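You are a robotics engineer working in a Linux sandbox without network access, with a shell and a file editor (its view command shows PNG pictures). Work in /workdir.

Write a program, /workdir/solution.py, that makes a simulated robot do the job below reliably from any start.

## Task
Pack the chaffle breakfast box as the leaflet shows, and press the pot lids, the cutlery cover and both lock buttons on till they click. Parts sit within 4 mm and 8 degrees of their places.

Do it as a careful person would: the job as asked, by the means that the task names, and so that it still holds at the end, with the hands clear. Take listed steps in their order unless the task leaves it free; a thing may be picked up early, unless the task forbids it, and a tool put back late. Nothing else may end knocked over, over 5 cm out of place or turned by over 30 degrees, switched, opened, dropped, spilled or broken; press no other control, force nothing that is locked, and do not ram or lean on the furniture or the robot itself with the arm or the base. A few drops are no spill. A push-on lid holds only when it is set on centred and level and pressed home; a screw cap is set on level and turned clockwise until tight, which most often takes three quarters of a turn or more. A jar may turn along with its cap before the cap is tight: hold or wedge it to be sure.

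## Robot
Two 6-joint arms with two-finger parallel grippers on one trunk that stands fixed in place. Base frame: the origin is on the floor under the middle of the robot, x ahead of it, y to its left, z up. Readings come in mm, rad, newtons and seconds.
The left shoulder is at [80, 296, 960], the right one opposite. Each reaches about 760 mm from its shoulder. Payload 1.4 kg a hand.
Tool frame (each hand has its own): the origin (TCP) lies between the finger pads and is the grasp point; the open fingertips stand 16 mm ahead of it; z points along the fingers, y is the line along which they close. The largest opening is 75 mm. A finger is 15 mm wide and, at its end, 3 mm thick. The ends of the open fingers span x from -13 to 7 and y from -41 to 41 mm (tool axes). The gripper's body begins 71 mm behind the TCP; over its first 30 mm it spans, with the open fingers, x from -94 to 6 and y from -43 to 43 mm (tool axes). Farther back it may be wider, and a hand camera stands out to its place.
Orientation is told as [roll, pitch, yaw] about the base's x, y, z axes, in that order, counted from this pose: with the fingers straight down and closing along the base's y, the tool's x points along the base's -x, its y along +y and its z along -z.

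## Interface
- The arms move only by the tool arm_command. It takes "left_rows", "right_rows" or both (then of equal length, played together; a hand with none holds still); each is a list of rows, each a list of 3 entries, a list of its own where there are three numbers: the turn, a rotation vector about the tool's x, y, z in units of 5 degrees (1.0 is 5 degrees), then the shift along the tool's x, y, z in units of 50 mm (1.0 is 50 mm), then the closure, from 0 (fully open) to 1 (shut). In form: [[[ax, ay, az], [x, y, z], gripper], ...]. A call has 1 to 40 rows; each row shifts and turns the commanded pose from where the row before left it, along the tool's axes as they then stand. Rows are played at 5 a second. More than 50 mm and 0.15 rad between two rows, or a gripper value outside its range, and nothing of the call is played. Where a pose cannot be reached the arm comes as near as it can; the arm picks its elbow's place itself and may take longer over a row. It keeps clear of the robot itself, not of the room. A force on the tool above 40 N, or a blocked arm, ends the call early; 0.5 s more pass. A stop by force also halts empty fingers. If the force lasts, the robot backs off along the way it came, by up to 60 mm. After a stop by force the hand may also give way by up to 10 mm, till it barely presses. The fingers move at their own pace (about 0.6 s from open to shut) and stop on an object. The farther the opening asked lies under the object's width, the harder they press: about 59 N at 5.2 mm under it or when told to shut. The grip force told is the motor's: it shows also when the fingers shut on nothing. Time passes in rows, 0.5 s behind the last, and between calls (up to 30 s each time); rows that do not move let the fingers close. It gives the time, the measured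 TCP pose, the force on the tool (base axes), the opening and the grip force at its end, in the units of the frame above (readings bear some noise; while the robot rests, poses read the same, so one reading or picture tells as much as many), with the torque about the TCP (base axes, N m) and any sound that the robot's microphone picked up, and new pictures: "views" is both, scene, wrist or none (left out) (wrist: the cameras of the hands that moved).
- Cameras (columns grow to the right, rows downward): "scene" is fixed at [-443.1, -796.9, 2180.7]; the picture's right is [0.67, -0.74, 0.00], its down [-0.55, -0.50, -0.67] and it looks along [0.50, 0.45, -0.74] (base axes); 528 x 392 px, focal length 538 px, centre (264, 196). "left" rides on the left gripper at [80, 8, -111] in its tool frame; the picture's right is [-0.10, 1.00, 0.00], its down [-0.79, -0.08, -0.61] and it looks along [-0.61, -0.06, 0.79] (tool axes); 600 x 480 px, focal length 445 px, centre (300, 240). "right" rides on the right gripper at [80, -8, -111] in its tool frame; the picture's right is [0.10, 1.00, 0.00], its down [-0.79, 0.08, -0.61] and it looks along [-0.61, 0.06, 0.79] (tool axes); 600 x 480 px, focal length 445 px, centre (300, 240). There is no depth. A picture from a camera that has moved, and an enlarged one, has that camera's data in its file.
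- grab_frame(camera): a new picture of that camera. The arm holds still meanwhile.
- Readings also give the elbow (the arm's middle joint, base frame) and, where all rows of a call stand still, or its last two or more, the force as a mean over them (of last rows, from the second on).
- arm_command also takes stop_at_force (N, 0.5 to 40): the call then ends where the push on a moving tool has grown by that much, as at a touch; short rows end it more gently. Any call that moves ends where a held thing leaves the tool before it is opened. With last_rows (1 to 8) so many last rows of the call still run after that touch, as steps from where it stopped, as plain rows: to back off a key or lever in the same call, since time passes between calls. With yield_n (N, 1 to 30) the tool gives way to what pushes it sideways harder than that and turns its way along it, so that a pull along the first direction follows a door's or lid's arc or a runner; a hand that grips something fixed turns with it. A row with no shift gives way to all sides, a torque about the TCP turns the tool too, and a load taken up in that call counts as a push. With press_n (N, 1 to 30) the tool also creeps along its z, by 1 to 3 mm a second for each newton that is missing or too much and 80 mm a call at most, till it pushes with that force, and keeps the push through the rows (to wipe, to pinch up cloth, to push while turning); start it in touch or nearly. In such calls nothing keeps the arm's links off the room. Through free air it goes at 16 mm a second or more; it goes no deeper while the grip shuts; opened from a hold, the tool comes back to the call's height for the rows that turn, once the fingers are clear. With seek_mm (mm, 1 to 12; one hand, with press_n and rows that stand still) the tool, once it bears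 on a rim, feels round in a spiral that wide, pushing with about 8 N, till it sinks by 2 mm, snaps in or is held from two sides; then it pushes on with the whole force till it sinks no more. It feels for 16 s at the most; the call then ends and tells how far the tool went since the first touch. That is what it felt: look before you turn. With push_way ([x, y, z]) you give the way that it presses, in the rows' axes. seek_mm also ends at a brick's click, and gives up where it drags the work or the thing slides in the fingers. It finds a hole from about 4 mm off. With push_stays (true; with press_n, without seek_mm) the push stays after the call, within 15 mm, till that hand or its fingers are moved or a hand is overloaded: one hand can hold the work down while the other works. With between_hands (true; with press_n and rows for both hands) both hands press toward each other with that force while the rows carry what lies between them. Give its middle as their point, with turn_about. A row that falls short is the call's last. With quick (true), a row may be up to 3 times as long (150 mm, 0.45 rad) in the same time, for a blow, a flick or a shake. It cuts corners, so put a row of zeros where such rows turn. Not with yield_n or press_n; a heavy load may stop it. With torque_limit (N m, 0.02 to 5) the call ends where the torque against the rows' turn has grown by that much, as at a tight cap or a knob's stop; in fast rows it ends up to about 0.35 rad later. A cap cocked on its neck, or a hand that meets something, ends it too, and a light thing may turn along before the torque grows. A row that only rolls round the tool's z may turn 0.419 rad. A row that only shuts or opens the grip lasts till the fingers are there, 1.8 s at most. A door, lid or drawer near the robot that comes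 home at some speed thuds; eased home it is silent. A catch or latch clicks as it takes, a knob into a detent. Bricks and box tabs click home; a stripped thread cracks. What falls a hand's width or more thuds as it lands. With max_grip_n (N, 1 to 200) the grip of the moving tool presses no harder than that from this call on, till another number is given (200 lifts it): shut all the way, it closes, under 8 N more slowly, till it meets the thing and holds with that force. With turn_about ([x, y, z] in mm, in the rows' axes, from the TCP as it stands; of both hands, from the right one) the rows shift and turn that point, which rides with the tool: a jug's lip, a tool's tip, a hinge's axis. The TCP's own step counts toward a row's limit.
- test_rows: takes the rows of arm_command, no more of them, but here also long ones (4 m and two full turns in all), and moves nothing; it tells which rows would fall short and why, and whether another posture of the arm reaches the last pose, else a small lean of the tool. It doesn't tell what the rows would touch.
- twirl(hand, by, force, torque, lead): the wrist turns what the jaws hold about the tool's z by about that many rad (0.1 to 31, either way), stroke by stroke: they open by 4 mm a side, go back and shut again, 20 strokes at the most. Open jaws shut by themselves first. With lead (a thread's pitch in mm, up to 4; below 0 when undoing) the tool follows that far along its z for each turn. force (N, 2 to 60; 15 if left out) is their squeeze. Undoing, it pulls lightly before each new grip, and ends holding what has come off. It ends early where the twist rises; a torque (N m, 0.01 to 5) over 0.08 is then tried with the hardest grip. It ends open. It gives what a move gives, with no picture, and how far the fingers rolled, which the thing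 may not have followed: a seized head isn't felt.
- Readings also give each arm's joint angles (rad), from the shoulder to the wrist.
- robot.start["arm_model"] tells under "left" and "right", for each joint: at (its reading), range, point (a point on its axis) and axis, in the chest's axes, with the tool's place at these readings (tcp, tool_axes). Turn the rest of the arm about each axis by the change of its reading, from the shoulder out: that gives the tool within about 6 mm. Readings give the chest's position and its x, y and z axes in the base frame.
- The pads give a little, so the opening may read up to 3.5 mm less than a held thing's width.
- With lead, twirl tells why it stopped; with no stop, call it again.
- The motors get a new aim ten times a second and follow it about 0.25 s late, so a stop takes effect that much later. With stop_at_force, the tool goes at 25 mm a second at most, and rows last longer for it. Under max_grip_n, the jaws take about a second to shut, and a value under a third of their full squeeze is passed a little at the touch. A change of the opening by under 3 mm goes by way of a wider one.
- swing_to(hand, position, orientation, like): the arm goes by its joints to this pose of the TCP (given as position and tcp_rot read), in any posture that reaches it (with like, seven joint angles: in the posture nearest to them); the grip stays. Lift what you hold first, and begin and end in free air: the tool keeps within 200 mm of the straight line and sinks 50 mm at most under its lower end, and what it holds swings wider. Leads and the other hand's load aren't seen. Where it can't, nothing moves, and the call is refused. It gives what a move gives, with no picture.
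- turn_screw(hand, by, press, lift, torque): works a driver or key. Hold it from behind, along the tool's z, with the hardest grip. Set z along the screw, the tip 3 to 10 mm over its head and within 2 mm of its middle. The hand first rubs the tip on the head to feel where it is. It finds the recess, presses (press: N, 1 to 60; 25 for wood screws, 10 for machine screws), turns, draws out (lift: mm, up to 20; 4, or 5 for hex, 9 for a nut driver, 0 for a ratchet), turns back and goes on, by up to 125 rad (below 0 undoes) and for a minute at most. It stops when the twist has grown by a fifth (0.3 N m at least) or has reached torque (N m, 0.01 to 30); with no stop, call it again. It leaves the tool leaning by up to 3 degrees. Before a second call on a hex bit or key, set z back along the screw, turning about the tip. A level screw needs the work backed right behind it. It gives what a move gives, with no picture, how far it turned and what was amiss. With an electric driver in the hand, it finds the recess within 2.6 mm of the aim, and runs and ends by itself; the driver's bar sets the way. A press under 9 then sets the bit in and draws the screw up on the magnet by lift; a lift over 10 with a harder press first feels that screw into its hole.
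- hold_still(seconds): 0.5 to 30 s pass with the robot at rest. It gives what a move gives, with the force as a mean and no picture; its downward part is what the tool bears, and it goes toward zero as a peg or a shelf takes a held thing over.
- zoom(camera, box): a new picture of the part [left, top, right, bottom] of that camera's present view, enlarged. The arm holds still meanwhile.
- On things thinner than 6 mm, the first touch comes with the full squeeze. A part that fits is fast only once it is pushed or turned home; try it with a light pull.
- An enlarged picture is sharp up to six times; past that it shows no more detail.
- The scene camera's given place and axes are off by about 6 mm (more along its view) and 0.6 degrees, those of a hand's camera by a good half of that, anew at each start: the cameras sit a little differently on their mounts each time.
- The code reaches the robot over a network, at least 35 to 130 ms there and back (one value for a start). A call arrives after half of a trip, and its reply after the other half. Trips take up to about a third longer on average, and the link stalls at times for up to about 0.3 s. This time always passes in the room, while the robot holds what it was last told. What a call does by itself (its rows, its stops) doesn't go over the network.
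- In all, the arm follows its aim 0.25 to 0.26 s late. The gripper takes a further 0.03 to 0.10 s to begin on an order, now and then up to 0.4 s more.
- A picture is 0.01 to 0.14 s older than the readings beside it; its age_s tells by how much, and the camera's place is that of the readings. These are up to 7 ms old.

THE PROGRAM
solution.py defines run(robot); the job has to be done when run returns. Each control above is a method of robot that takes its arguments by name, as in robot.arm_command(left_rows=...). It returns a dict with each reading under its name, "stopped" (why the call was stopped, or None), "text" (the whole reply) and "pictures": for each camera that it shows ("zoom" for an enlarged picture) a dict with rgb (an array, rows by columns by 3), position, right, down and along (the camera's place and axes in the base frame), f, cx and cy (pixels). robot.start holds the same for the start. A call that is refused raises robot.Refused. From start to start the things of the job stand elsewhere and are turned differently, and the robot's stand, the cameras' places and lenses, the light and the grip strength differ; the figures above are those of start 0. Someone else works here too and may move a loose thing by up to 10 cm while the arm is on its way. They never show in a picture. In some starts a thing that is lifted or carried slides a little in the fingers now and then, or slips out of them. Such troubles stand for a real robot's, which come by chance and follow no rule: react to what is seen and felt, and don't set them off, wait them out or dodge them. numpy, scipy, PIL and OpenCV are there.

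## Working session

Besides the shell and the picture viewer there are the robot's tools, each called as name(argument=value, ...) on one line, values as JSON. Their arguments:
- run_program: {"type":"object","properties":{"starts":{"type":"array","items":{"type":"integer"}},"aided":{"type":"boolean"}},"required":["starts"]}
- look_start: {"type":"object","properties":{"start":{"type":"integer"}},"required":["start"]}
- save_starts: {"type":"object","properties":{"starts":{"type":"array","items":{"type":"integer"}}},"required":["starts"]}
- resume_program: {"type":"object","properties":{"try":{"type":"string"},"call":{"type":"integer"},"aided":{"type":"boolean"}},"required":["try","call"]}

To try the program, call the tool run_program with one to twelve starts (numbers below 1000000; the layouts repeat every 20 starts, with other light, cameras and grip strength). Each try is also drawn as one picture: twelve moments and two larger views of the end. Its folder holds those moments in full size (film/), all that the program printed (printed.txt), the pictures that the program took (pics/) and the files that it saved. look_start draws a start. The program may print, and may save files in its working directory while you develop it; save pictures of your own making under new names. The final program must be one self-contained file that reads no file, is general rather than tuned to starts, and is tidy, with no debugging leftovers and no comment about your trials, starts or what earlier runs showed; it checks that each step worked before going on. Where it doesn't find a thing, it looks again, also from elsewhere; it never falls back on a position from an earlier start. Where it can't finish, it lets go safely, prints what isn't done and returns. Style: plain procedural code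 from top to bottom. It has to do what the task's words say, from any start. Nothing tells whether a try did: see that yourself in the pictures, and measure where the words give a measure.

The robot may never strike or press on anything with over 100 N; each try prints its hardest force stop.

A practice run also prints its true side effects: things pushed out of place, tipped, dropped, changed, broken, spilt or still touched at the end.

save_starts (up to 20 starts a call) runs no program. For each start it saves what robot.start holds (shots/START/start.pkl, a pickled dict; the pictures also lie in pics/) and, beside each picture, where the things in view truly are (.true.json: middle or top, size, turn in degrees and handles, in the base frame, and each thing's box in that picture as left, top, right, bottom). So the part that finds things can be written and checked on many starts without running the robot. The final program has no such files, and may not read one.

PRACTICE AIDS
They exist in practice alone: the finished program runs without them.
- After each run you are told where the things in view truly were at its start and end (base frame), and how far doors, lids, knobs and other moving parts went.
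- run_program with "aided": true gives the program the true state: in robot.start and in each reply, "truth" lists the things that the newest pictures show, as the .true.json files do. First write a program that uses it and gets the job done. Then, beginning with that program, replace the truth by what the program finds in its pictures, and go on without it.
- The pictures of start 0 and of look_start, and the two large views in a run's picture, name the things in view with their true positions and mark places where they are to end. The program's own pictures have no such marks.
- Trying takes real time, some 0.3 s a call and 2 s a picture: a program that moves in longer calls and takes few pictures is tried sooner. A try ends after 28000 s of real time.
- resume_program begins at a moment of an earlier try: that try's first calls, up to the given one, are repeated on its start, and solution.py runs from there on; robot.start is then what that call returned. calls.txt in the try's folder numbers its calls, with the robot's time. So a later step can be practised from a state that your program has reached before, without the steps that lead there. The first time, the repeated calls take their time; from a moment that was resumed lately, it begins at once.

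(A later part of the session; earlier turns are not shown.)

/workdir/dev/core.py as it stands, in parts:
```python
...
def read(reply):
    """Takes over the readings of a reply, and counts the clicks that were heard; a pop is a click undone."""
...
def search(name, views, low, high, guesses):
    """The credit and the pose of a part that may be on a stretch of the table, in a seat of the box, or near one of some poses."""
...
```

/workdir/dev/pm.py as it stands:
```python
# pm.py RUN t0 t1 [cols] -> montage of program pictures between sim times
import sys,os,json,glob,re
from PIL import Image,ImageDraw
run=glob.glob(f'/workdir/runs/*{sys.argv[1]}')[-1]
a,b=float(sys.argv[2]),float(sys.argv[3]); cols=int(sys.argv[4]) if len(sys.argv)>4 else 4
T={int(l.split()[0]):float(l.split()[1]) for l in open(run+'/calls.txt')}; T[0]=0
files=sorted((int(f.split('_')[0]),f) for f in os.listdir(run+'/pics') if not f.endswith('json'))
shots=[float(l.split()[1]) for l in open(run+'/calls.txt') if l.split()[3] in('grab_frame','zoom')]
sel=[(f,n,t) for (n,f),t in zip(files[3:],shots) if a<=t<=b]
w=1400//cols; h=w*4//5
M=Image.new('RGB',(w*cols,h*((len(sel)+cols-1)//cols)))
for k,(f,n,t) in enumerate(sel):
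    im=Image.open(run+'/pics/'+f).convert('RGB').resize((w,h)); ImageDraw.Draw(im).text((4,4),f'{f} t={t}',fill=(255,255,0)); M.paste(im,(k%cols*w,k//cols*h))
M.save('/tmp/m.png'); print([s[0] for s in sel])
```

View /tmp/m.png

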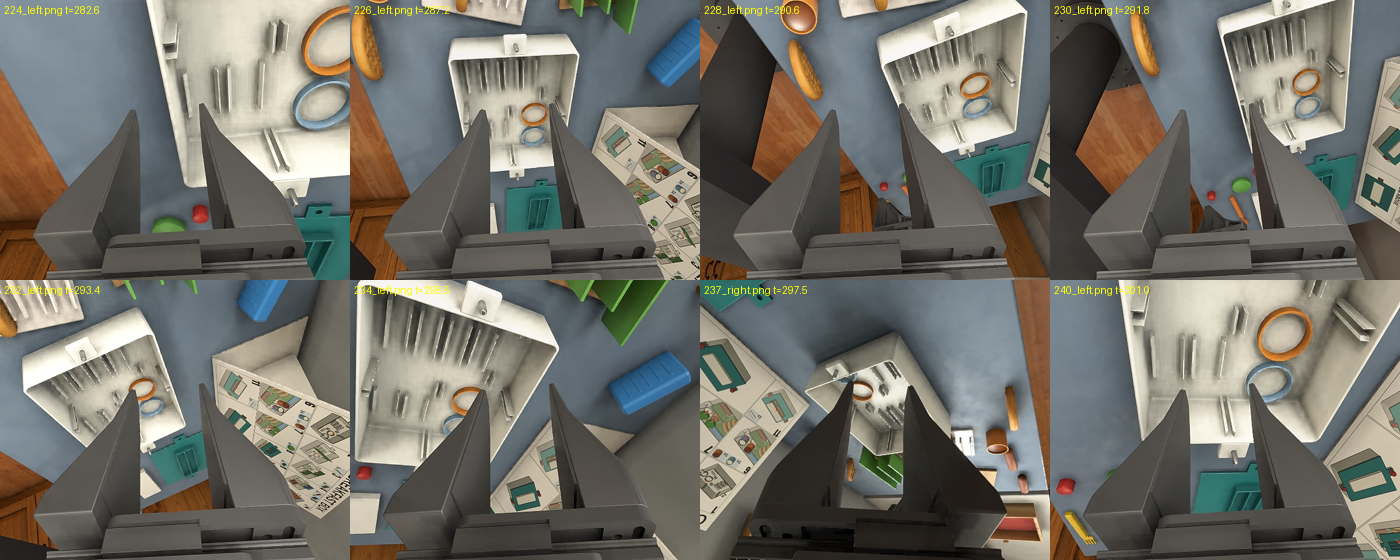

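View /workdir/runs/037_start128/film.png

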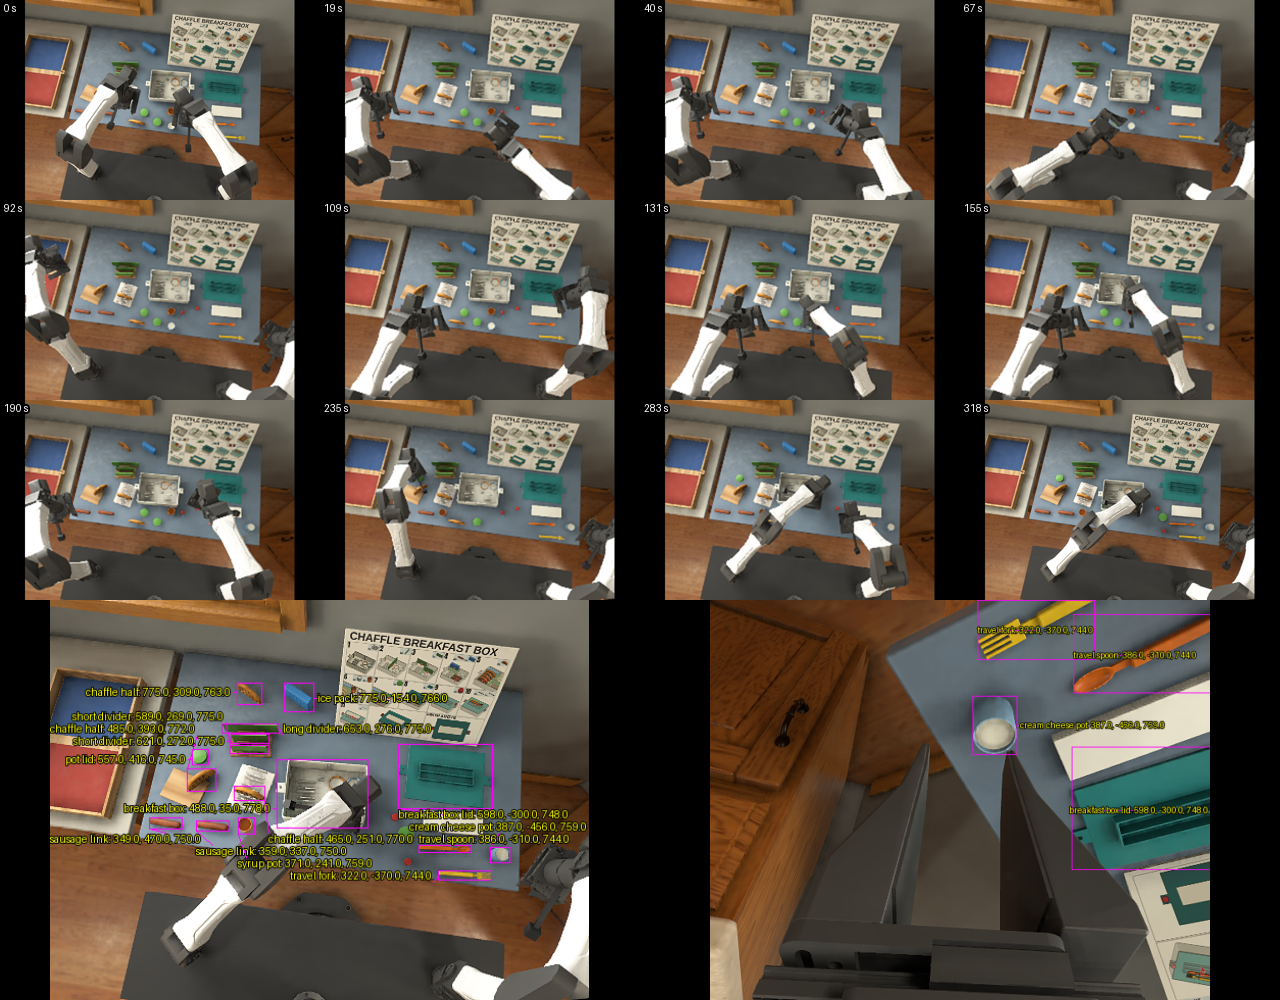

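```bash
cd /workdir; python3 dev/pm.py 037_start123 470 580
```

```text
['361_right.png', '362_left.png', '378_right.png', '379_left.png', '399_right.png', '400_left.png', '414_right.png', '415_left.png', '432_right.png', '433_left.png', '444_right.png', '445_left.png', '460_right.png', '461_left.png', '474_right.png', '475_left.png']
```

View /tmp/m.png

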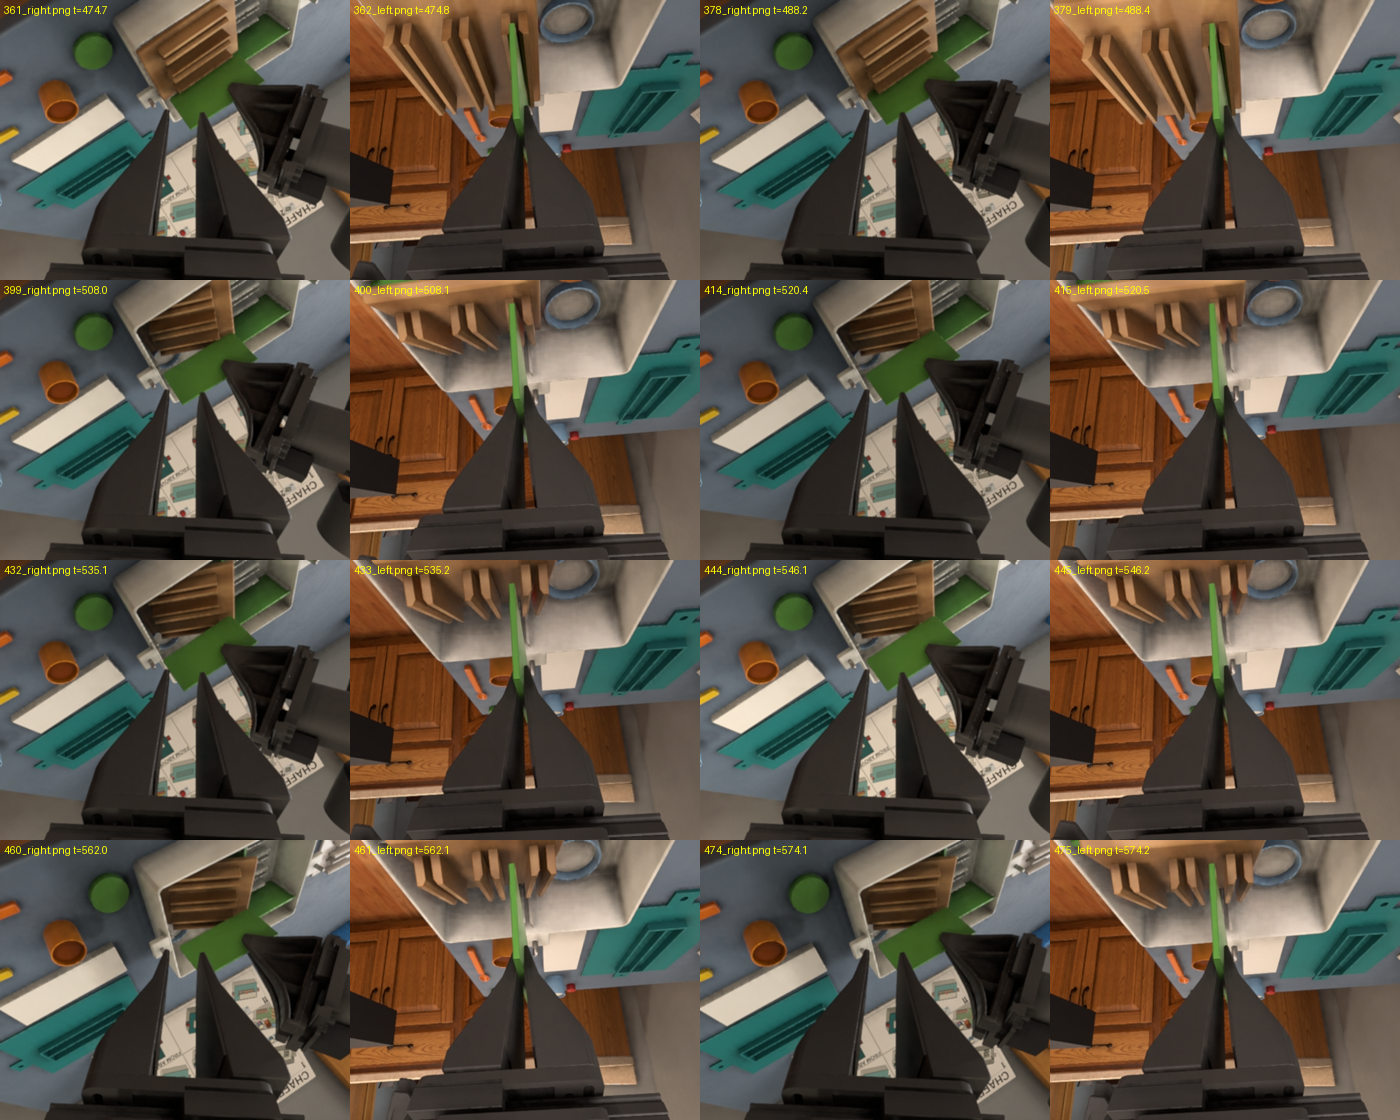

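```bash
cd /workdir; python3 dev/pm.py 037_start123 330 474
```

```text
['258_right.png', '259_left.png', '270_right.png', '271_left.png', '289_right.png', '290_left.png', '295_right.png', '305_right.png', '310_right.png', '311_left.png', '322_right.png', '323_left.png', '339_right.png', '340_left.png', '344_left.png', '355_left.png']
```

View /tmp/m.png

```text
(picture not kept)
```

```bash
cd /workdir; cat src/i_observing.py; grep -n "stand\|IN_STAND" src/b_models.py
```

```text
# ---------------------------------------------------------------- close looks

def follow(part, pose):
    """Gives a part a new pose; what sits on it goes along."""
    for rider in PARTS:
        if rider.get('on') is part:
            follow(rider, pose @ inverse(part['pose']) @ rider['pose'])
    part['pose'] = pose


def update_held():
    for hand, arm in ARMS.items():
        if arm['part']:
            arm['part']['pose'] = tool_pose(hand) @ arm['part']['grasp']


def around(part, without=()):
    """The solids of the other parts that may hide it."""
    return solids_of(near(centre_of(part), [p for p in PARTS if p['pose'] is not None and not any(p is w for w in (part, *without))], 200))


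def resting(part, mm=2., degrees=2., loose=0.4):
    """The prior for a part that stands on something; loose is how far its height and lean may differ."""
    if part.get('on') and part['on']['kind'] == 'stand':
        return prior_at(part['pose'], np.zeros(3), part['pose'], mm, 0.8, loose, 6, loose / 2, 0.8)
    return prior_at(part['pose'], KINDS[part['kind']]['middle'], np.eye(4), mm, mm, loose, loose / 2, loose / 2, degrees)


def gripped(part, mm=1.5, degrees=1.5):
    """The prior for a part between the fingers."""
    return prior_at(part['pose'], inverse(part['grasp'])[:3, 3], tool_pose(part['hand']), mm, 0.8, mm, 1.2, degrees, 1.2)


def bearers(base):
    """A part and what it sits on, with their priors, from the bottom up; one that has been packed starts from its seat."""
    if base is None:
        return []
    if base.get('done'):
        follow(base, base['on']['pose'] @ base['seat'])
    spreads = {'box': (1.5, 0.6, 0.2), 'stand': (1.5, 2, 0.1), 'lid': (0.7, 0.4, 0.3)}.get(base['kind'], (1.5, 2))
    return bearers(base.get('on')) + [(base, resting(base, *spreads))]


def seen_as(part):
    """The shape by which a part is best seen, and the solids that may hide it. The stand's dividers and the box's lid count with it."""
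    these = [rider for rider in riders(part) if part['kind'] == 'stand' or rider['kind'] == 'lid' and rider.get('done')]
    return with_riders(part, these), around(part, these + [top for rider in these for top in riders(rider)])


def fit_part(part, views, prior, reaches=(10, 7, 5, 3, 2, 2), start=None):
    shape, others = seen_as(part)
    return track(shape, part['pose'] if start is None else start, views, prior, reaches, others, part['pose'])


def fit_widely(part, views, prior, pose):
    """Fits a part that is expected at a pose, from several starts if the first fit is poor."""
    shape, others = seen_as(part)
    enough, gain = (0.68, 0.12) if part['kind'] == 'box' else (0.82, 0.08)
    best = first = track(shape, pose, views, prior, (10, 7, 5, 3, 2, 2), others)
    for move in np.kron(np.eye(6)[[3, 1, 0, 5][('divider' not in part['kind']):]], [[1], [-1]]) * [3 + 0.06 * shape['size'][0], 4, 0, 0.17, 0, 0.06]:
        if best[2] > enough or first[3] <= 25:
            break
        fit = track(shape, pose @ screw(move), views, prior, (13, 9, 6, 4, 2, 2), others, pose)
        if fit[2] > max(best[2], first[2] + gain, 0.5) and fit[3] > 0.6 * first[3]:
            best = fit
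    return best


def observe(views, things):
    """Corrects the poses of parts by what the hands see from where they stand.

    Each part comes with its prior, which holds it to the one before it if it sits on that.
    Returns for each hand what leads from its computed pose to its true one, and for each part
    the share of its outline that was found (not a number where too little of it is in sight to tell).
    """
    update_held()
    n, hands, supports, move = 6 * len(things), list(SIDE), [], np.eye(4)
    H = block_diag(np.zeros((n, n)), *[np.linalg.inv(spread_at(tool_pose(h), 0.8, 0.2)) for h in hands])
    g, floor = np.zeros(n + 12), np.linalg.inv(weights(0.15, 0.15, 0.15, 0.1, 0.1, 0.1))
    for k, (part, prior) in enumerate(things):
        local, own, borne = adjoint(inverse(part['pose'])), np.eye(6, n + 12, 6 * k), k > 0 and part.get('on') is things[k - 1][0]
        J = own - local @ adjoint(part['on']['pose']) @ np.eye(6, n + 12, 6 * k - 6) if borne else own
        H, move = H + J.T @ prior @ J, move if borne else np.eye(4)
        pose, _, support, count, evidence = fit_widely(part, views, prior, move @ part['pose'])
        supports.append(support if count > 25 else np.nan)
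        if support > 0.35:
            move, offset = pose @ inverse(part['pose']), unscrew(inverse(part['pose']) @ pose)
            for view, information, pull in evidence:
                J = own + sum(sign * local @ np.eye(6, n + 12, n + 6 * hands.index(h)) for h, sign in ((part['hand'], 1), (view['hand'], -1)) if h)
                term = np.linalg.solve(np.eye(6) + information @ floor, np.c_[information, pull + information @ offset])
                H, g = H + J.T @ term[:, :6] @ J, g + J.T @ term[:, 6]
    steps = np.linalg.solve(H, g).reshape(-1, 6)
    for (part, _), pose in zip(things, [part['pose'] @ screw(step) for (part, _), step in zip(things, steps)]):
        follow(part, pose)
        if part['hand']:
            part['grasp'] = inverse(tool_pose(part['hand'])) @ pose
    tools = {h: tool_pose(h) for h in hands}
    return {h: tools[h] @ screw(adjoint(inverse(tools[h])) @ step) @ inverse(tools[h]) for h, step in zip(hands, steps[-2:])}, supports


def riders(part):
    return [other for other in PARTS if other.get('on') is part and other['pose'] is not None]


def with_riders(part, these=None):
    """The shape of a part together with all that sits on it, or with these of its riders."""
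    shape = dict(KINDS[part['kind']])
    for rider in riders(part) if these is None else these:
        M, more = inverse(part['pose']) @ rider['pose'], with_riders(rider)
        shape.update(outlines=shape['outlines'] + [(apply(M, corners), colour) for corners, colour in more['outlines']],
                     solids=shape['solids'] + moved(M, more['solids']), colour=shape['colour'] + '+' + more['colour'],
                     **{key: np.vstack([shape[key], apply(M, more[key])]) for key in ('hull', 'cloud')})
    return shape


def lowest(part):
    return lowest(part['on']) if part.get('on') else part


def find_again(part, views, reach=20):
    """Finds a part that has been pushed by about so far, with what sits on it; tells whether it did."""
    shape, middle = with_riders(part), centre_of(part)
    others = solids_of([p for p in near(middle, standing([part]), 200) if lowest(p) is not part and lowest(part) is not p])
    x, y, yaw = (RANDOM.normal(size=(50 * reach, 3)) * [reach, reach, 0.35] * RANDOM.choice([0.3, 1], (50 * reach, 3))).T
    poses = shift(middle[0] + x, middle[1] + y, middle[2]) @ about(2, yaw) @ shift(*-middle) @ part['pose']
    spread = adjoint(inverse(part['pose']) @ shift(*middle))[:, [0, 1, 5]] * [5, 5, 0.07]
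    hunted = hunt(shape, poses, views, [hunting_maps(view, shape, others) for view in views], spread, rounds=4)[0]
    fits = []
    for pose in [*hunted[:12:4], *poses[np.argsort(np.hypot(x, y) + 60 * abs(yaw))[:600:50]]]:
        prior = prior_at(pose, shape['middle'], np.eye(4), 12, 12, 0.2, 0.05, 0.05, 12)
        fits.append(track(shape, pose, views, prior, (18, 12, 8, 5, 3, 2, 2), others))
        if fits[-1][2] > 0.7 and fits[-1][3] > 40:
            break
    pose, _, support, count, _ = max(fits, key=lambda fit: fit[2] * min(fit[3], 40))
    found = support > (0.42 if part['kind'] == 'stand' else 0.55) and count > 25
    if found:
        follow(part, pose)
    return found


def find_in_hand(part, views, enough=0.7):
    """Whether a part is seen between the fingers; finds it there if it has slid or turned."""
    update_held()
    shape, tool = KINDS[part['kind']], tool_pose(part['hand'])
    loose = prior_at(part['pose'], inverse(part['grasp'])[:3, 3], tool, 12, 1.2, 12, 2, 20, 2)
    unmoved, best = fit_part(part, views, gripped(part)), fit_part(part, views, loose, (16, 12, 8, 5, 3, 2, 2))
    if max(unmoved[2], best[2]) < enough:
        moves = RANDOM.normal(size=(1200, 6)) * [9, 0.5, 9, 0.02, 0.3, 0.02] * RANDOM.choice([0.4, 1, 2], (1200, 1))
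        starts, spread = tool @ screw(moves) @ part['grasp'], adjoint(inverse(part['grasp'])) * [4, 0.5, 4, 0.02, 0.1, 0.02]
        hunted = hunt(shape, starts, views, [hunting_maps(view, shape) for view in views], spread)[0]
        for start in [*hunted[:9:3], *starts[abs(moves[:, 4]) < 0.25][:10 * len(views)]]:
            best = max(best, fit_part(part, views, loose, (16, 12, 8, 5, 3, 2, 2), start), key=lambda fit: fit[2] * min(fit[3], 40))
            if best[2] > enough + 0.05:
                break
    if best[2] > max(unmoved[2] + (0.04 if len(views) > 1 else 0.2), 0.48):
        part['grasp'] = inverse(tool) @ best[0]
    return max(unmoved[2], best[2]) > 0.48


def watch(hand, points, busy, hiding):
    """A picture of points from beside the other arm, which takes the given joint angles meanwhile; none if it cannot be had."""
    maps, other, middle = relief(), OTHER[hand], points.mean(0)
    q = np.vstack([true_joints(hand), camera_choices(hand, middle, (200, 450), maps)])
    for angles in busy:
        q = q[arm_gap(hand, q, angles) > 38]
    if not len(q):
        return []
    seen, rays = in_sight(hand, q, points)
    across = norm(np.cross(unit(rays.mean(1)), unit(middle - (tool_pose(other) @ mount(other))[:3, 3])))
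    sideways = abs(unit(rays.mean(1)) @ tool_pose(other)[:3, 1])
    marks = 0.7 * across + 0.5 * sideways - norm(rays.mean(1)) / 400 - 0.15 * effort(hand, q) + 0.2 * (effort(hand, q) == 0)
    some = np.argsort(-marks - 3 * seen.mean(1) + RANDOM.normal(size=len(q)) * 0.3 * (effort(hand, q) > 0))[:60]
    solids = hiding + arm_solids(links(other, true_joints(other)), ARMS[other]['opening'])
    shown = [(seen[k] & ~hidden(points, points[0] - rays[k, 0], solids)).mean() for k in some]
    q = q[some[np.argsort(-marks[some] - 3 * np.array(shown))]]
    if effort(hand, q[0]) == 0:
        return [take(hand)]
    try:
        return [look_from(hand, q, maps)]
    except Setback:
        return []


def table_corners():
    return [f(np.argwhere(WORLD['table']), 0) + ORIGIN for f in (np.min, np.max)]


def look_ahead(hand, part, tool, maps):
    """A picture of a part, not too flat, from a pose that differs no more than need be from that of a tool."""
    moves = RANDOM.normal(size=(900, 6)) * [40, 40, 25, 0.25, 0.25, 0.25] * np.linspace(0, 1.8, 900)[:, None]
    turns = screw(moves * [0, 0, 0, 1, 1, 1])
    q = solve_joints(hand, shift(*(tool[:3, 3] + moves[:, :3]).T) @ turns @ shift(*-tool[:3, 3]) @ tool)
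    good = np.flatnonzero(joint_room(hand, q) > 0.004)
    good = good[(headroom(hand, q[good], maps) > 3.9) & (body_gap(hand, q[good]) > 0)]
    if not len(good):
        return take(hand)
    points = apply(part['pose'], KINDS[part['kind']]['cloud']) + [0, 0, 1]
    seen, rays = in_sight(hand, q[good], points)
    marks = 1.5 * np.minimum(-unit(rays.mean(1))[:, 2], 0.45) - norm(moves[good] / [400, 400, 400, 2.5, 2.5, 2.5])
    some, others = np.argsort(-marks - np.minimum(seen.mean(1), 0.75))[:150:3], around(part)
    shown = np.array([(seen[k] & ~hidden(points, points[0] - rays[k, 0], others)).mean() for k in some])
    return look_from(hand, q[good[some[np.argsort(-marks[some] - np.minimum(shown, 0.75))]]], maps)


def over_box(point):
    return (abs(apply(inverse(WORLD['box']['pose']), [point])[0, :2]) < [111, 83]).all()


def fit_anyhow(shape, pose, views, others):
    """Fits a part that is free to lean; of the poses that leave it alike, the most upright is taken."""
    middle = apply(pose, [shape['middle']])[0]
    prior = prior_at(pose, shape['middle'], np.eye(4), 10, 10, 10, 12, 12, 12)
    poses = track(shape, pose, best_views(views, middle, 6), prior, (14, 10, 7, 5, 3, 2, 2), solids_of(near(middle, others)))[0] @ shape['alike']
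    return poses[poses[:, 2, 2].round(3).argmax()]


def find_anyhow(name, views, low, high):
    """Poses that a part may have if it leans or lies on other things."""
    shape, others = KINDS[name], standing()
    maps = [hunting_maps(view, shape, solids_of([p for p in others if KINDS[p['kind']]['colour'] == shape['colour']])) for view in views]
    points, shown, seen = RANDOM.uniform([*low, TABLE + 5], [*high, TABLE + 100], (80000, 3)), 0, 1
    for view, (colour, free) in zip(views, maps):
        u = pixels(view, apply(inverse(view['pose']), points)) + 1
        shown, seen = shown + lookup(free, u) * lookup(colour, u), seen + lookup(free, u)
    points = points[np.argsort(-shown / seen)[:int(shape['size'][0] * 3)]]
    points = points[RANDOM.integers(len(points), size=6000)] + RANDOM.normal(size=(6000, 3)) * 0.08 * shape['size'][0] * [1, 1, 0.3]
    leans = RANDOM.normal(size=(6000, 6)) * [0, 0, 0, 1, 1, 0] * RANDOM.choice([0.1, 0.6], (6000, 1))
    poses = screw(leans) @ about(2, RANDOM.uniform(0, 2 * np.pi, 6000)) @ shape['rests'][RANDOM.integers(len(shape['rests']), size=6000)]
    poses = shift(*(points - apply(poses, [shape['middle']])[:, 0]).T) @ poses
    spread = adjoint(shift(*shape['middle'])) * [6, 6, 6, 0.15, 0.15, 0.15]
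    return [fit_anyhow(shape, hunt(shape, some, views, maps, spread, 7, 8)[0][0], views, others) for some in np.split(poses, 6)]


def search(name, views, low, high, guesses):
    """The credit and the pose of a part that may be on a stretch of the table, in a seat of the box, or near one of some poses."""
    shape, box = KINDS[name], WORLD['box']
    pose, _, support, count, _ = fit_part(box, best_views(views, centre_of(box)), resting(box, 3, 2, 0.2))
    if support > 0.6 and count > 150:
        follow(box, pose)
    others, seats = standing(), [box['pose'] @ seat for what, on, seat in STEPS if what == name and on == 'box']
    poses = [fit_flat(shape, seat, best_views(views, seat[:3, 3]), near(seat[:3, 3], others))[0] for seat in seats]
    best = likeliest(shape, poses + [pose for pose in find(name, views, low, high) if not over_box(pose[:3, 3])], views, others)
    if best[0] < 0.8:
        poses = find_anyhow(name, views, low, high) + guesses + [fit_anyhow(shape, pose, views, others) for pose in guesses]
        loose = likeliest(shape, poses, views, others)
        best = loose if loose[0] > best[0] + 0.04 else best
    return best


def look_closer(name, pose, views, steep=0.5):
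    """Close pictures of a part, from ways that differ from those of the views so far; steep is the weight of looking down."""
    points, maps, more = apply(pose, KINDS[name]['cloud']) + [0, 0, 1], relief(extra=moved(pose, KINDS[name]['solids'])), []
    middle, others = points.mean(0), solids_of(near(pose[:3, 3], standing(), 200))
    hands = sorted([hand for hand in SIDE if not ARMS[hand]['part']], key=lambda hand: norm(middle - shoulder(hand)))
    for hand in hands[:1] * 2 + hands[-1:]:
        q = camera_choices(hand, middle, (210, 380), maps)
        if len(q):
            seen, rays = in_sight(hand, q, points)
            ways = [unit(middle - view['pose'][:3, 3]) for view in best_views(views + more, middle, 4)] + [np.array([0, 0, 1.])]
            marks = norm(unit(rays.mean(1))[:, None] - ways).min(1) - steep * unit(rays.mean(1))[:, 2] - norm(rays.mean(1)) / 500
            some = np.argsort(-marks - 3 * seen.mean(1))[:60]
            shown = np.array([(seen[k] & ~hidden(points, points[0] - rays[k, 0], others)).mean() for k in some])
            with contextlib.suppress(Setback):
                more.append(look_from(hand, q[some[np.argsort(-marks[some] - shown)]], maps))
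    return more


def surroundings(part):
    return [np.clip(centre_of(part)[:2] + way, *table_corners()) for way in (-140, 140)]


def check_around(part):
    """Looks whether the things around a part still stand where they did."""
    views = survey(*surroundings(part))
    for other in near(centre_of(part), standing(), 280):
        if not other.get('on') and other['kind'] not in ('rack', 'board'):
            support, count = fit_widely(other, best_views(views, centre_of(other)) or views, resting(other), other['pose'])[2:4]
            other['lost'] = support < 0.4 and count > 40


def refit_riders(part, views):
    """Fits what sits loosely on a part, each by itself, and notes which are not there any more."""
    for rider in [rider for rider in riders(part) if not rider.get('done')]:
        pose, _, support, count, _ = fit_widely(rider, views, resting(rider, 3, 3, 1), rider['pose'])
        rider['lost'] = support < 0.5 and count > 25
        if support > 0.5:
            follow(rider, pose)


def look_for_bearer(part):
    """Finds a part that bears others, and tells of those whether they are still on it."""
    for _ in range(3):
        views = best_views(survey(*surroundings(part), 3), centre_of(part), 4)
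        if views and (find_again(part, views, 15) or find_again(part, views, 70) or fit_part(part, views, resting(part))[2] > 0.55):
            return refit_riders(part, views)
    if part['kind'] != 'stand':
        raise Setback(f'the {part["kind"]} is not to be seen')


def look_for(part):
    """Finds a part that is not where it was: first nearby, then all over the table. What is doubtful is looked at closer."""
    name, stretches = part['kind'], [(*table_corners(), 2)] * 2
    if name in ('box', 'stand') or riders(part):
        return look_for_bearer(part)
    guesses = [] if part['pose'] is None else [part['pose']]
    for low, high, times in [(*surroundings(part), 3)] + stretches if guesses else stretches:
        part['pose'], views = None, survey(low, high, times)
        mark, pose = search(name, views, low - 40, high + 40, guesses)
        if 0.3 < mark < 0.75:
            views += look_closer(name, pose, views)
            mark, pose = search(name, views, pose[:2, 3] - 90, pose[:2, 3] + 90, guesses + [pose])
        if mark > 0.5:
            part.update(pose=pose, found=True)
            stands = [p for p in near(centre_of(part), standing(), 70) if p['kind'] == 'stand' and 'divider' in name and pose[2, 2] > 0.9]
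            part['on'] = WORLD['box'] if over_box(centre_of(part)) else stands[0] if stands else None
            return None
    raise Setback(f'the {name} is not to be seen')
14:    """A part of convex pieces that stands on its origin; lines are further edges to be seen on it.
107:BEARERS = ('rack', 'board', 'stand', 'lid', 'cover')
110:IN_STAND = [('long divider', shift(0, 32, 8)), ('short divider', shift(0, 0, 8)), ('short divider', shift(0, -32, 8))]
112:    'box': box_kind(), 'rack': rack_kind(), 'stand': kind('wood', STAND, outlines=[(STAND[0], 'wood')]),
```

```bash
cd /workdir; sed -n 1,125p src/e_vision.py; grep -n "^def " src/e_vision.py src/f_looking.py src/g_finding.py; grep -n "^STAND" -A3 src/b_models.py; grep -n "^HOVER\|^RELEASE" src/*.py
```

```text
# ---------------------------------------------------------------- seeing

def colour_tables():
    a, b, light = np.meshgrid((np.arange(192) - 96) / 48, (np.arange(192) - 120) / 48, 3 + np.arange(16) / 6, indexing='ij')
    hue, strength = (np.arctan2(-b, a) / DEG + 60) % 360 - 60, np.hypot(a, b)

    def within(v, low, high, soft):
        return np.clip(np.minimum(v - low, high - v) / soft + 0.5, 0, 1)
    tables = {name: within(hue, h0, h1, 5) * within(np.log(strength + 0.05), np.log(max(s0 + 0.05, 1e-3)), np.log(s1 + 0.05), 0.2)
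              * within(light, l0, 9, 0.3) for name, (h0, h1, s0, s1, l0) in COLOURS.items()}
    for name in ('white', 'pale', 'table'):
        tables[name][(light > 5.4) & (strength < 0.3)] = name != 'table'
    return {name: table.astype(np.float32).ravel() for name, table in tables.items()}


COLOUR_TABLES = colour_tables()


def colour_cast(casts, chroma):
    """The table's colour as a camera shows it: the bluest of the greys, taken over that camera's first pictures."""
    usual = np.array([-0.09, 0.06])
    greys = chroma[norm(chroma - usual) < 0.28]
    if len(greys) > 2000 and len(casts) < 25:
        table = greys[np.argsort(greys[:, 0] - greys[:, 1])[600:601]]
        for _ in range(7):
            table = greys[norm(greys - table.mean(0)) < 0.07]
        if len(table) > 2000:
            casts.append(table.mean(0))
    return np.median(casts or [usual], 0)


def make_view(hand, picture):
    """A picture with its camera's pose, its colour codes and what of the robot stands in it."""
    arm = ARMS[hand]
    rgb = picture['rgb'].astype(np.float32)
    logs = np.log(cv2.GaussianBlur(rgb, (0, 0), 0.9) + 10)
    a, b, light = logs[..., 0] - logs[..., 1], logs[..., 2] - logs[..., 1], logs @ np.float32([0.33, 0.34, 0.33])
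    cast = colour_cast(arm['casts'], np.stack([a, b], -1)[::4, ::4][abs(light[::4, ::4] - 4.85) < 0.5])
    i, j, k = (np.clip(v + 0.5, 0, n - 1).astype(np.int32) for v, n in
               (((a - cast[0]) * 48 + 96, 192), ((b - cast[1]) * 48 + 120, 192), ((light - 3) * 6, 16)))
    view = dict(hand=hand, soft=cv2.GaussianBlur(np.sqrt(rgb + 4) * 512, (0, 0), 0.7).astype(np.int16), codes=(i * 192 + j) * 16 + k,
                f=picture['f'], centre=np.array([picture['cx'], picture['cy']]) - 0.5,
                states={h: (a['q'].copy(), a['slack'].copy(), a['opening']) for h, a in ARMS.items()})
    return pose_view(view)


def spread_at(pose, mm, degrees):
    """The covariance, in the base frame, of shifts and of turns about a pose's origin."""
    return adjoint(pose) @ np.linalg.inv(weights(mm, mm, mm, degrees, degrees, degrees)) @ adjoint(pose).T


def pose_view(view):
    """Sets a view's pose, and the robot in it, by the present calibration."""
    view['robot'] = []
    for hand, (q, slack, opening) in view['states'].items():
        frames = links(hand, q + error_terms(hand, q, slack) @ ARMS[hand]['errors'][6:30])
        view['robot'] += arm_solids(frames, opening, hand != view['hand'])
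        if hand == view['hand']:
            view['pose'] = frames[6] @ mount(hand)
    view['slop'] = spread_at(view['pose'] @ shift(z=150), 0.7, 0.15)
    view['free'] = np.pad(1 - paint(view, view['robot']), 1)
    return view


def take(hand):
    return make_view(hand, read(WORLD['robot'].grab_frame(camera=hand))['pictures'][hand])


def colour_map(view, colours):
    return np.max([COLOUR_TABLES[colour][view['codes']] for colour in set(colours.split('+'))], 0)


def lookup(image, u):
    """The values of the pixels nearest to places in an image."""
    rows, columns = image.shape[:2]
    return image[np.clip(u[..., 1] + 0.5, 0, rows - 1).astype(int), np.clip(u[..., 0] + 0.5, 0, columns - 1).astype(int)]


def pixels(view, points):
    """Where points in the camera's frame appear."""
    return points[..., :2] / np.maximum(points[..., 2:], 1) * view['f'] + view['centre']


def paint(view, solids):
    """The mask of the pixels that solids cover."""
    mask = np.zeros(view['codes'].shape, np.uint8)
    back = inverse(view['pose'])
    for _, corners in solids:
        X = apply(back, corners)
        ahead, behind = X[X[:, 2] >= 20], X[X[:, 2] < 20]
        if len(ahead):
            t = (ahead[:, None, 2:] - 20) / (ahead[:, None, 2:] - behind[:, 2:])
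            X = np.vstack([ahead, (ahead[:, None] + t * (behind - ahead[:, None])).reshape(-1, 3)])
            cv2.fillConvexPoly(mask, cv2.convexHull(pixels(view, X).round().astype(np.int32)), 1)
    return mask


def solids_of(parts):
    return [s for p in parts for s in moved(p['pose'], KINDS[p['kind']]['solids'])]


def outline(view, pose, shape, blockers, spacing=5):
    """Visible points of a part's outlines: place on the part, normal in the picture, colour."""
    M = inverse(view['pose']) @ pose
    found = []
    for corners, colour in shape['outlines']:
        X = apply(M, corners)
        if X[:, 2].min() < 15:
            continue
        u = pixels(view, X)
        start = cv2.convexHull(u.astype(np.float32), returnPoints=False)[:, 0]
        end = np.roll(start, -1)
        side = u[end] - u[start]
        length = norm(side) + 1e-9
        done = np.r_[0, np.cumsum(length)]
        s = np.arange(spacing / 2, done[-1], spacing)
        k = np.searchsorted(done, s) - 1
        t, first, last = (s - done[k]) / length[k], X[start[k], 2], X[end[k], 2]
        t = t * first / (t * first + (1 - t) * last)
        found.append(np.c_[corners[start[k]] + t[:, None] * (corners[end[k]] - corners[start[k]]),
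                           side[k, 1] / length[k], -side[k, 0] / length[k],
                           np.full(len(s), list(COLOURS).index(colour) if colour else -1)])
    points = np.vstack(found + [np.zeros((0, 6))])
    X = apply(M, points[:, :3])
src/e_vision.py:4:def colour_tables():
src/e_vision.py:20:def colour_cast(casts, chroma):
src/e_vision.py:33:def make_view(hand, picture):
src/e_vision.py:48:def spread_at(pose, mm, degrees):
src/e_vision.py:53:def pose_view(view):
src/e_vision.py:66:def take(hand):
src/e_vision.py:70:def colour_map(view, colours):
src/e_vision.py:74:def lookup(image, u):
src/e_vision.py:80:def pixels(view, points):
src/e_vision.py:85:def paint(view, solids):
src/e_vision.py:99:def solids_of(parts):
src/e_vision.py:103:def outline(view, pose, shape, blockers, spacing=5):
src/e_vision.py:132:def linearised(view, pose, points):
src/e_vision.py:140:def edges(view, u, points, reach):
src/e_vision.py:164:def track(shape, pose, views, prior, reaches=(8, 5, 3, 2, 2), blockers=(), centre=None):
src/e_vision.py:203:def overlap(view, maps, shape, poses):
src/e_vision.py:225:def hunting_maps(view, shape, blockers=()):
src/e_vision.py:229:def hunt(shape, poses, views, maps, spread, rounds=6, keep=12):
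src/e_vision.py:242:def on_plane(view, u, z):
src/e_vision.py:270:def camera_model(hand, q, slack):
src/e_vision.py:278:def calibrate(rounds=3):
src/e_vision.py:310:def note_sightings(view, fits):
src/e_vision.py:319:def alone(view):
src/e_vision.py:324:def search_box(view, guess=None):
src/f_looking.py:7:def camera_choices(hand, targets, distances, maps, count=1500):
src/f_looking.py:22:def planned_view(hand, q):
src/f_looking.py:29:def in_sight(hand, q, points):
src/f_looking.py:38:def effort(hand, q):
src/f_looking.py:42:def look_from(hand, choices, maps):
src/f_looking.py:53:def note_box(view, fit, elsewhere):
src/f_looking.py:61:def find_box():
src/f_looking.py:76:def calibrate_arm(hand, wanted=9):
src/f_looking.py:99:def survey(low, high, times=2):
src/f_looking.py:125:def begin(robot):
src/g_finding.py:5:def centre_of(part):
src/g_finding.py:9:def sees(view, points):
src/g_finding.py:15:def votes(views, colour, low, size, z, step):
src/g_finding.py:29:def seeds(shape, views, low, high, count, flat):
src/g_finding.py:53:def best_views(views, point, count=5):
src/g_finding.py:60:def in_front(view, point, others):
src/g_finding.py:66:def near(point, others, distance=260):
src/g_finding.py:70:def at_rest(shape, pose):
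src/g_finding.py:79:def prior_at(pose, point, frame, *sigmas):
src/g_finding.py:87:def dropped(shape, pose, others):
src/g_finding.py:106:def fit_flat(shape, pose, views, others, give=0.3):
src/g_finding.py:111:def fit_loose(shape, pose, views, others):
src/g_finding.py:125:def fit_at(shape, seed, views, others, flat):
src/g_finding.py:146:def likeness(shape, pose, views, others):
src/g_finding.py:163:def credit(shape, pose, views, others):
src/g_finding.py:171:def clashes(shape, pose, others, flat=False):
src/g_finding.py:178:def likeliest(shape, poses, views, others, flat=False):
src/g_finding.py:185:def find(name, views, low, high, wanted=1, flat=False):
src/g_finding.py:199:def recalibrate(views, things):
src/g_finding.py:218:def patches(mask, opened=1, closed=1):
src/g_finding.py:225:def map_table(views):
109:STAND = [block(-60, 60, -48, 48, 0, 8)] + [rib for y in (-32, 0, 32) for rib in slot(0, y, 83, 4, 4, 24, 8)]
110-IN_STAND = [('long divider', shift(0, 32, 8)), ('short divider', shift(0, 0, 8)), ('short divider', shift(0, -32, 8))]
111-KINDS = {
112-    'box': box_kind(), 'rack': rack_kind(), 'stand': kind('wood', STAND, outlines=[(STAND[0], 'wood')]),
src/h_grips.py:42:RELEASE = {'fork': 3, 'spoon': 3}
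src/h_grips.py:44:HOVER = 45.
```

```bash
cd /workdir; python3 - <<'E'
import re
s=open('dev/core.py').read()
for f in ('hunting_maps','hunt','in_sight','likeliest','credit','kind'):
    m=re.search(r'^def %s\(.*?(?=^\S)'%f,s,re.S|re.M) if False else re.search(r'^def %s\(.*?\n\n\n'%f,s,re.S|re.M)
    print(m.group(0) if m else f+' none')
E
cat dev/ed.py; cat dev/solution_dev.py; wc -l dev/drv.py
```

```text
def hunting_maps(view, shape, blockers=()):
    return np.pad(colour_map(view, shape['colour']), 1), view['free'] * np.pad(1 - paint(view, blockers), 1)



def hunt(shape, poses, views, maps, spread, rounds=6, keep=12):
    """Improves candidate poses by trial; the columns of spread are the moves that are tried."""
    scores = np.zeros(0)
    for turn in range(rounds + 1):
        scores = sum(overlap(view, m, shape, poses) for view, m in zip(views, maps))
        best = np.argsort(-scores)[:keep]
        if turn == rounds:
            return poses[best], scores[best]
        moves = RANDOM.normal(size=(len(best), 20, spread.shape[1])) @ spread.T * 0.65 ** turn
        moves[:, 0] = 0
        poses = (poses[best, None] @ screw(moves.reshape(-1, 6)).reshape(len(best), 20, 4, 4)).reshape(-1, 4, 4)



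def in_sight(hand, q, points):
    """Which points lie in the picture beside the fingers, and the rays to them, for each set of joint angles."""
    view = planned_view(hand, home(hand))
    free = np.pad(cv2.erode(1 - paint(view, view['robot']), np.ones((15, 15)))[8:-8, 8:-8], 8)
    cameras = links(hand, q)[6] @ mount(hand)
    u = np.clip(pixels(view, apply(inverse(cameras), points)), 0, [599, 479]).astype(int)
    return free[u[..., 1], u[..., 0]] > 0, points - cameras[:, None, :3, 3]



def likeliest(shape, poses, views, others, flat=False):
    """The credit of the best of some poses, and that pose. A slab that stands or lies is likelier than one that leans."""
    marks = [(credit(shape, pose, views, others) - 0.25 * abs(pose[2, 1:3]).min() * (len(shape['rests']) > 1), pose)
             for pose in poses if not clashes(shape, pose, others, flat)]
    return max(marks, key=lambda mark: mark[0], default=(0., None))



def credit(shape, pose, views, others):
    """A mark up to 1 for how well a part at a pose agrees with the nearest views, in its edges and in its colour."""
    middle = apply(pose, [shape['middle']])[0]
    views, others = best_views(views, middle, 6), near(middle, others)
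    support, count = track(shape, pose, views, weights(*[0.01] * 6), (3, 2), solids_of(others))[2:4]
    return (support * count / (count + 10) + likeness(shape, pose, views, others)) / 2



def kind(colour, pieces, lines=(), spin=None, flip=True, lying=(), **more):
    """A part of convex pieces that stands on its origin; lines are further edges to be seen on it.

    It looks alike when turned about its spin axis, and with flip when turned end for end.
    It can also lie rolled over by the angles in lying.
    """
    hull = np.vstack(pieces)
    size, middle = np.ptp(hull, axis=0), (hull.min(0) + hull.max(0)) / 2
    alike = about(2, np.array([0, np.pi] if flip and spin != 2 else [0.]))
    if spin is not None:
        alike = (alike[:, None] @ shift(*middle) @ about(spin, np.arange(0, 360, 5) * DEG) @ shift(*-middle)).reshape(-1, 4, 4)
    rests = about(0, np.array([0., *lying]) * DEG) @ shift(*-middle)
    rests[:, 2, 3] -= apply(rests, hull)[..., 2].min(1)
    few = hull[np.unique((hull @ (directions(-3, -1, 0, 1, 3) / size).T).argmax(0))]
    cloud = np.vstack([few] + [(few + np.roll(few, k, 0)) / 2 for k in (1, 3)])
    return {'colour': colour, 'sign': (colour, 0.5), 'solids': [solid(corners, -0.3) for corners in pieces], 'hull': few, 'cloud': cloud,
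            'outlines': [(corners, colour) for corners in pieces] + [(corners, None) for corners in lines],
            'size': size, 'middle': middle, 'spin': spin, 'flip': flip and spin != 2, 'alike': alike, 'rests': rests, **more}



import re
def sub(f,a,b,n=1):
    p='/workdir/src/'+f+('' if f.endswith('.py') else '.py'); s=open(p).read()
    assert s.count(a)>=1,(f,a[:60]); assert n==0 or s.count(a)==n,(f,a[:60],s.count(a))
    open(p,'w').write(s.replace(a,b))
def put(f,name,text):
    """replace a top-level function (text may hold several, or be empty)"""
    p='/workdir/src/'+f+('' if f.endswith('.py') else '.py'); s=open(p).read()
    m=re.search(r'^def %s\(.*?(?=^\S|\Z)'%name,s,re.S|re.M) if False else re.search(r'^def %s\([^\n]*\n(?:(?:[ \t][^\n]*)?\n)*'%name,s+'\n',re.M)
    assert m,(f,name)
    tail=s[m.end():]; new=s[:m.start()]+(text.strip('\n')+'\n\n\n' if text.strip() else '')+tail
    open(p,'w').write(new.rstrip('\n')+'\n')
import sys; sys.path.insert(0,'/workdir/dev'); import drv
def run(robot): drv.main(robot)
166 dev/drv.py
```

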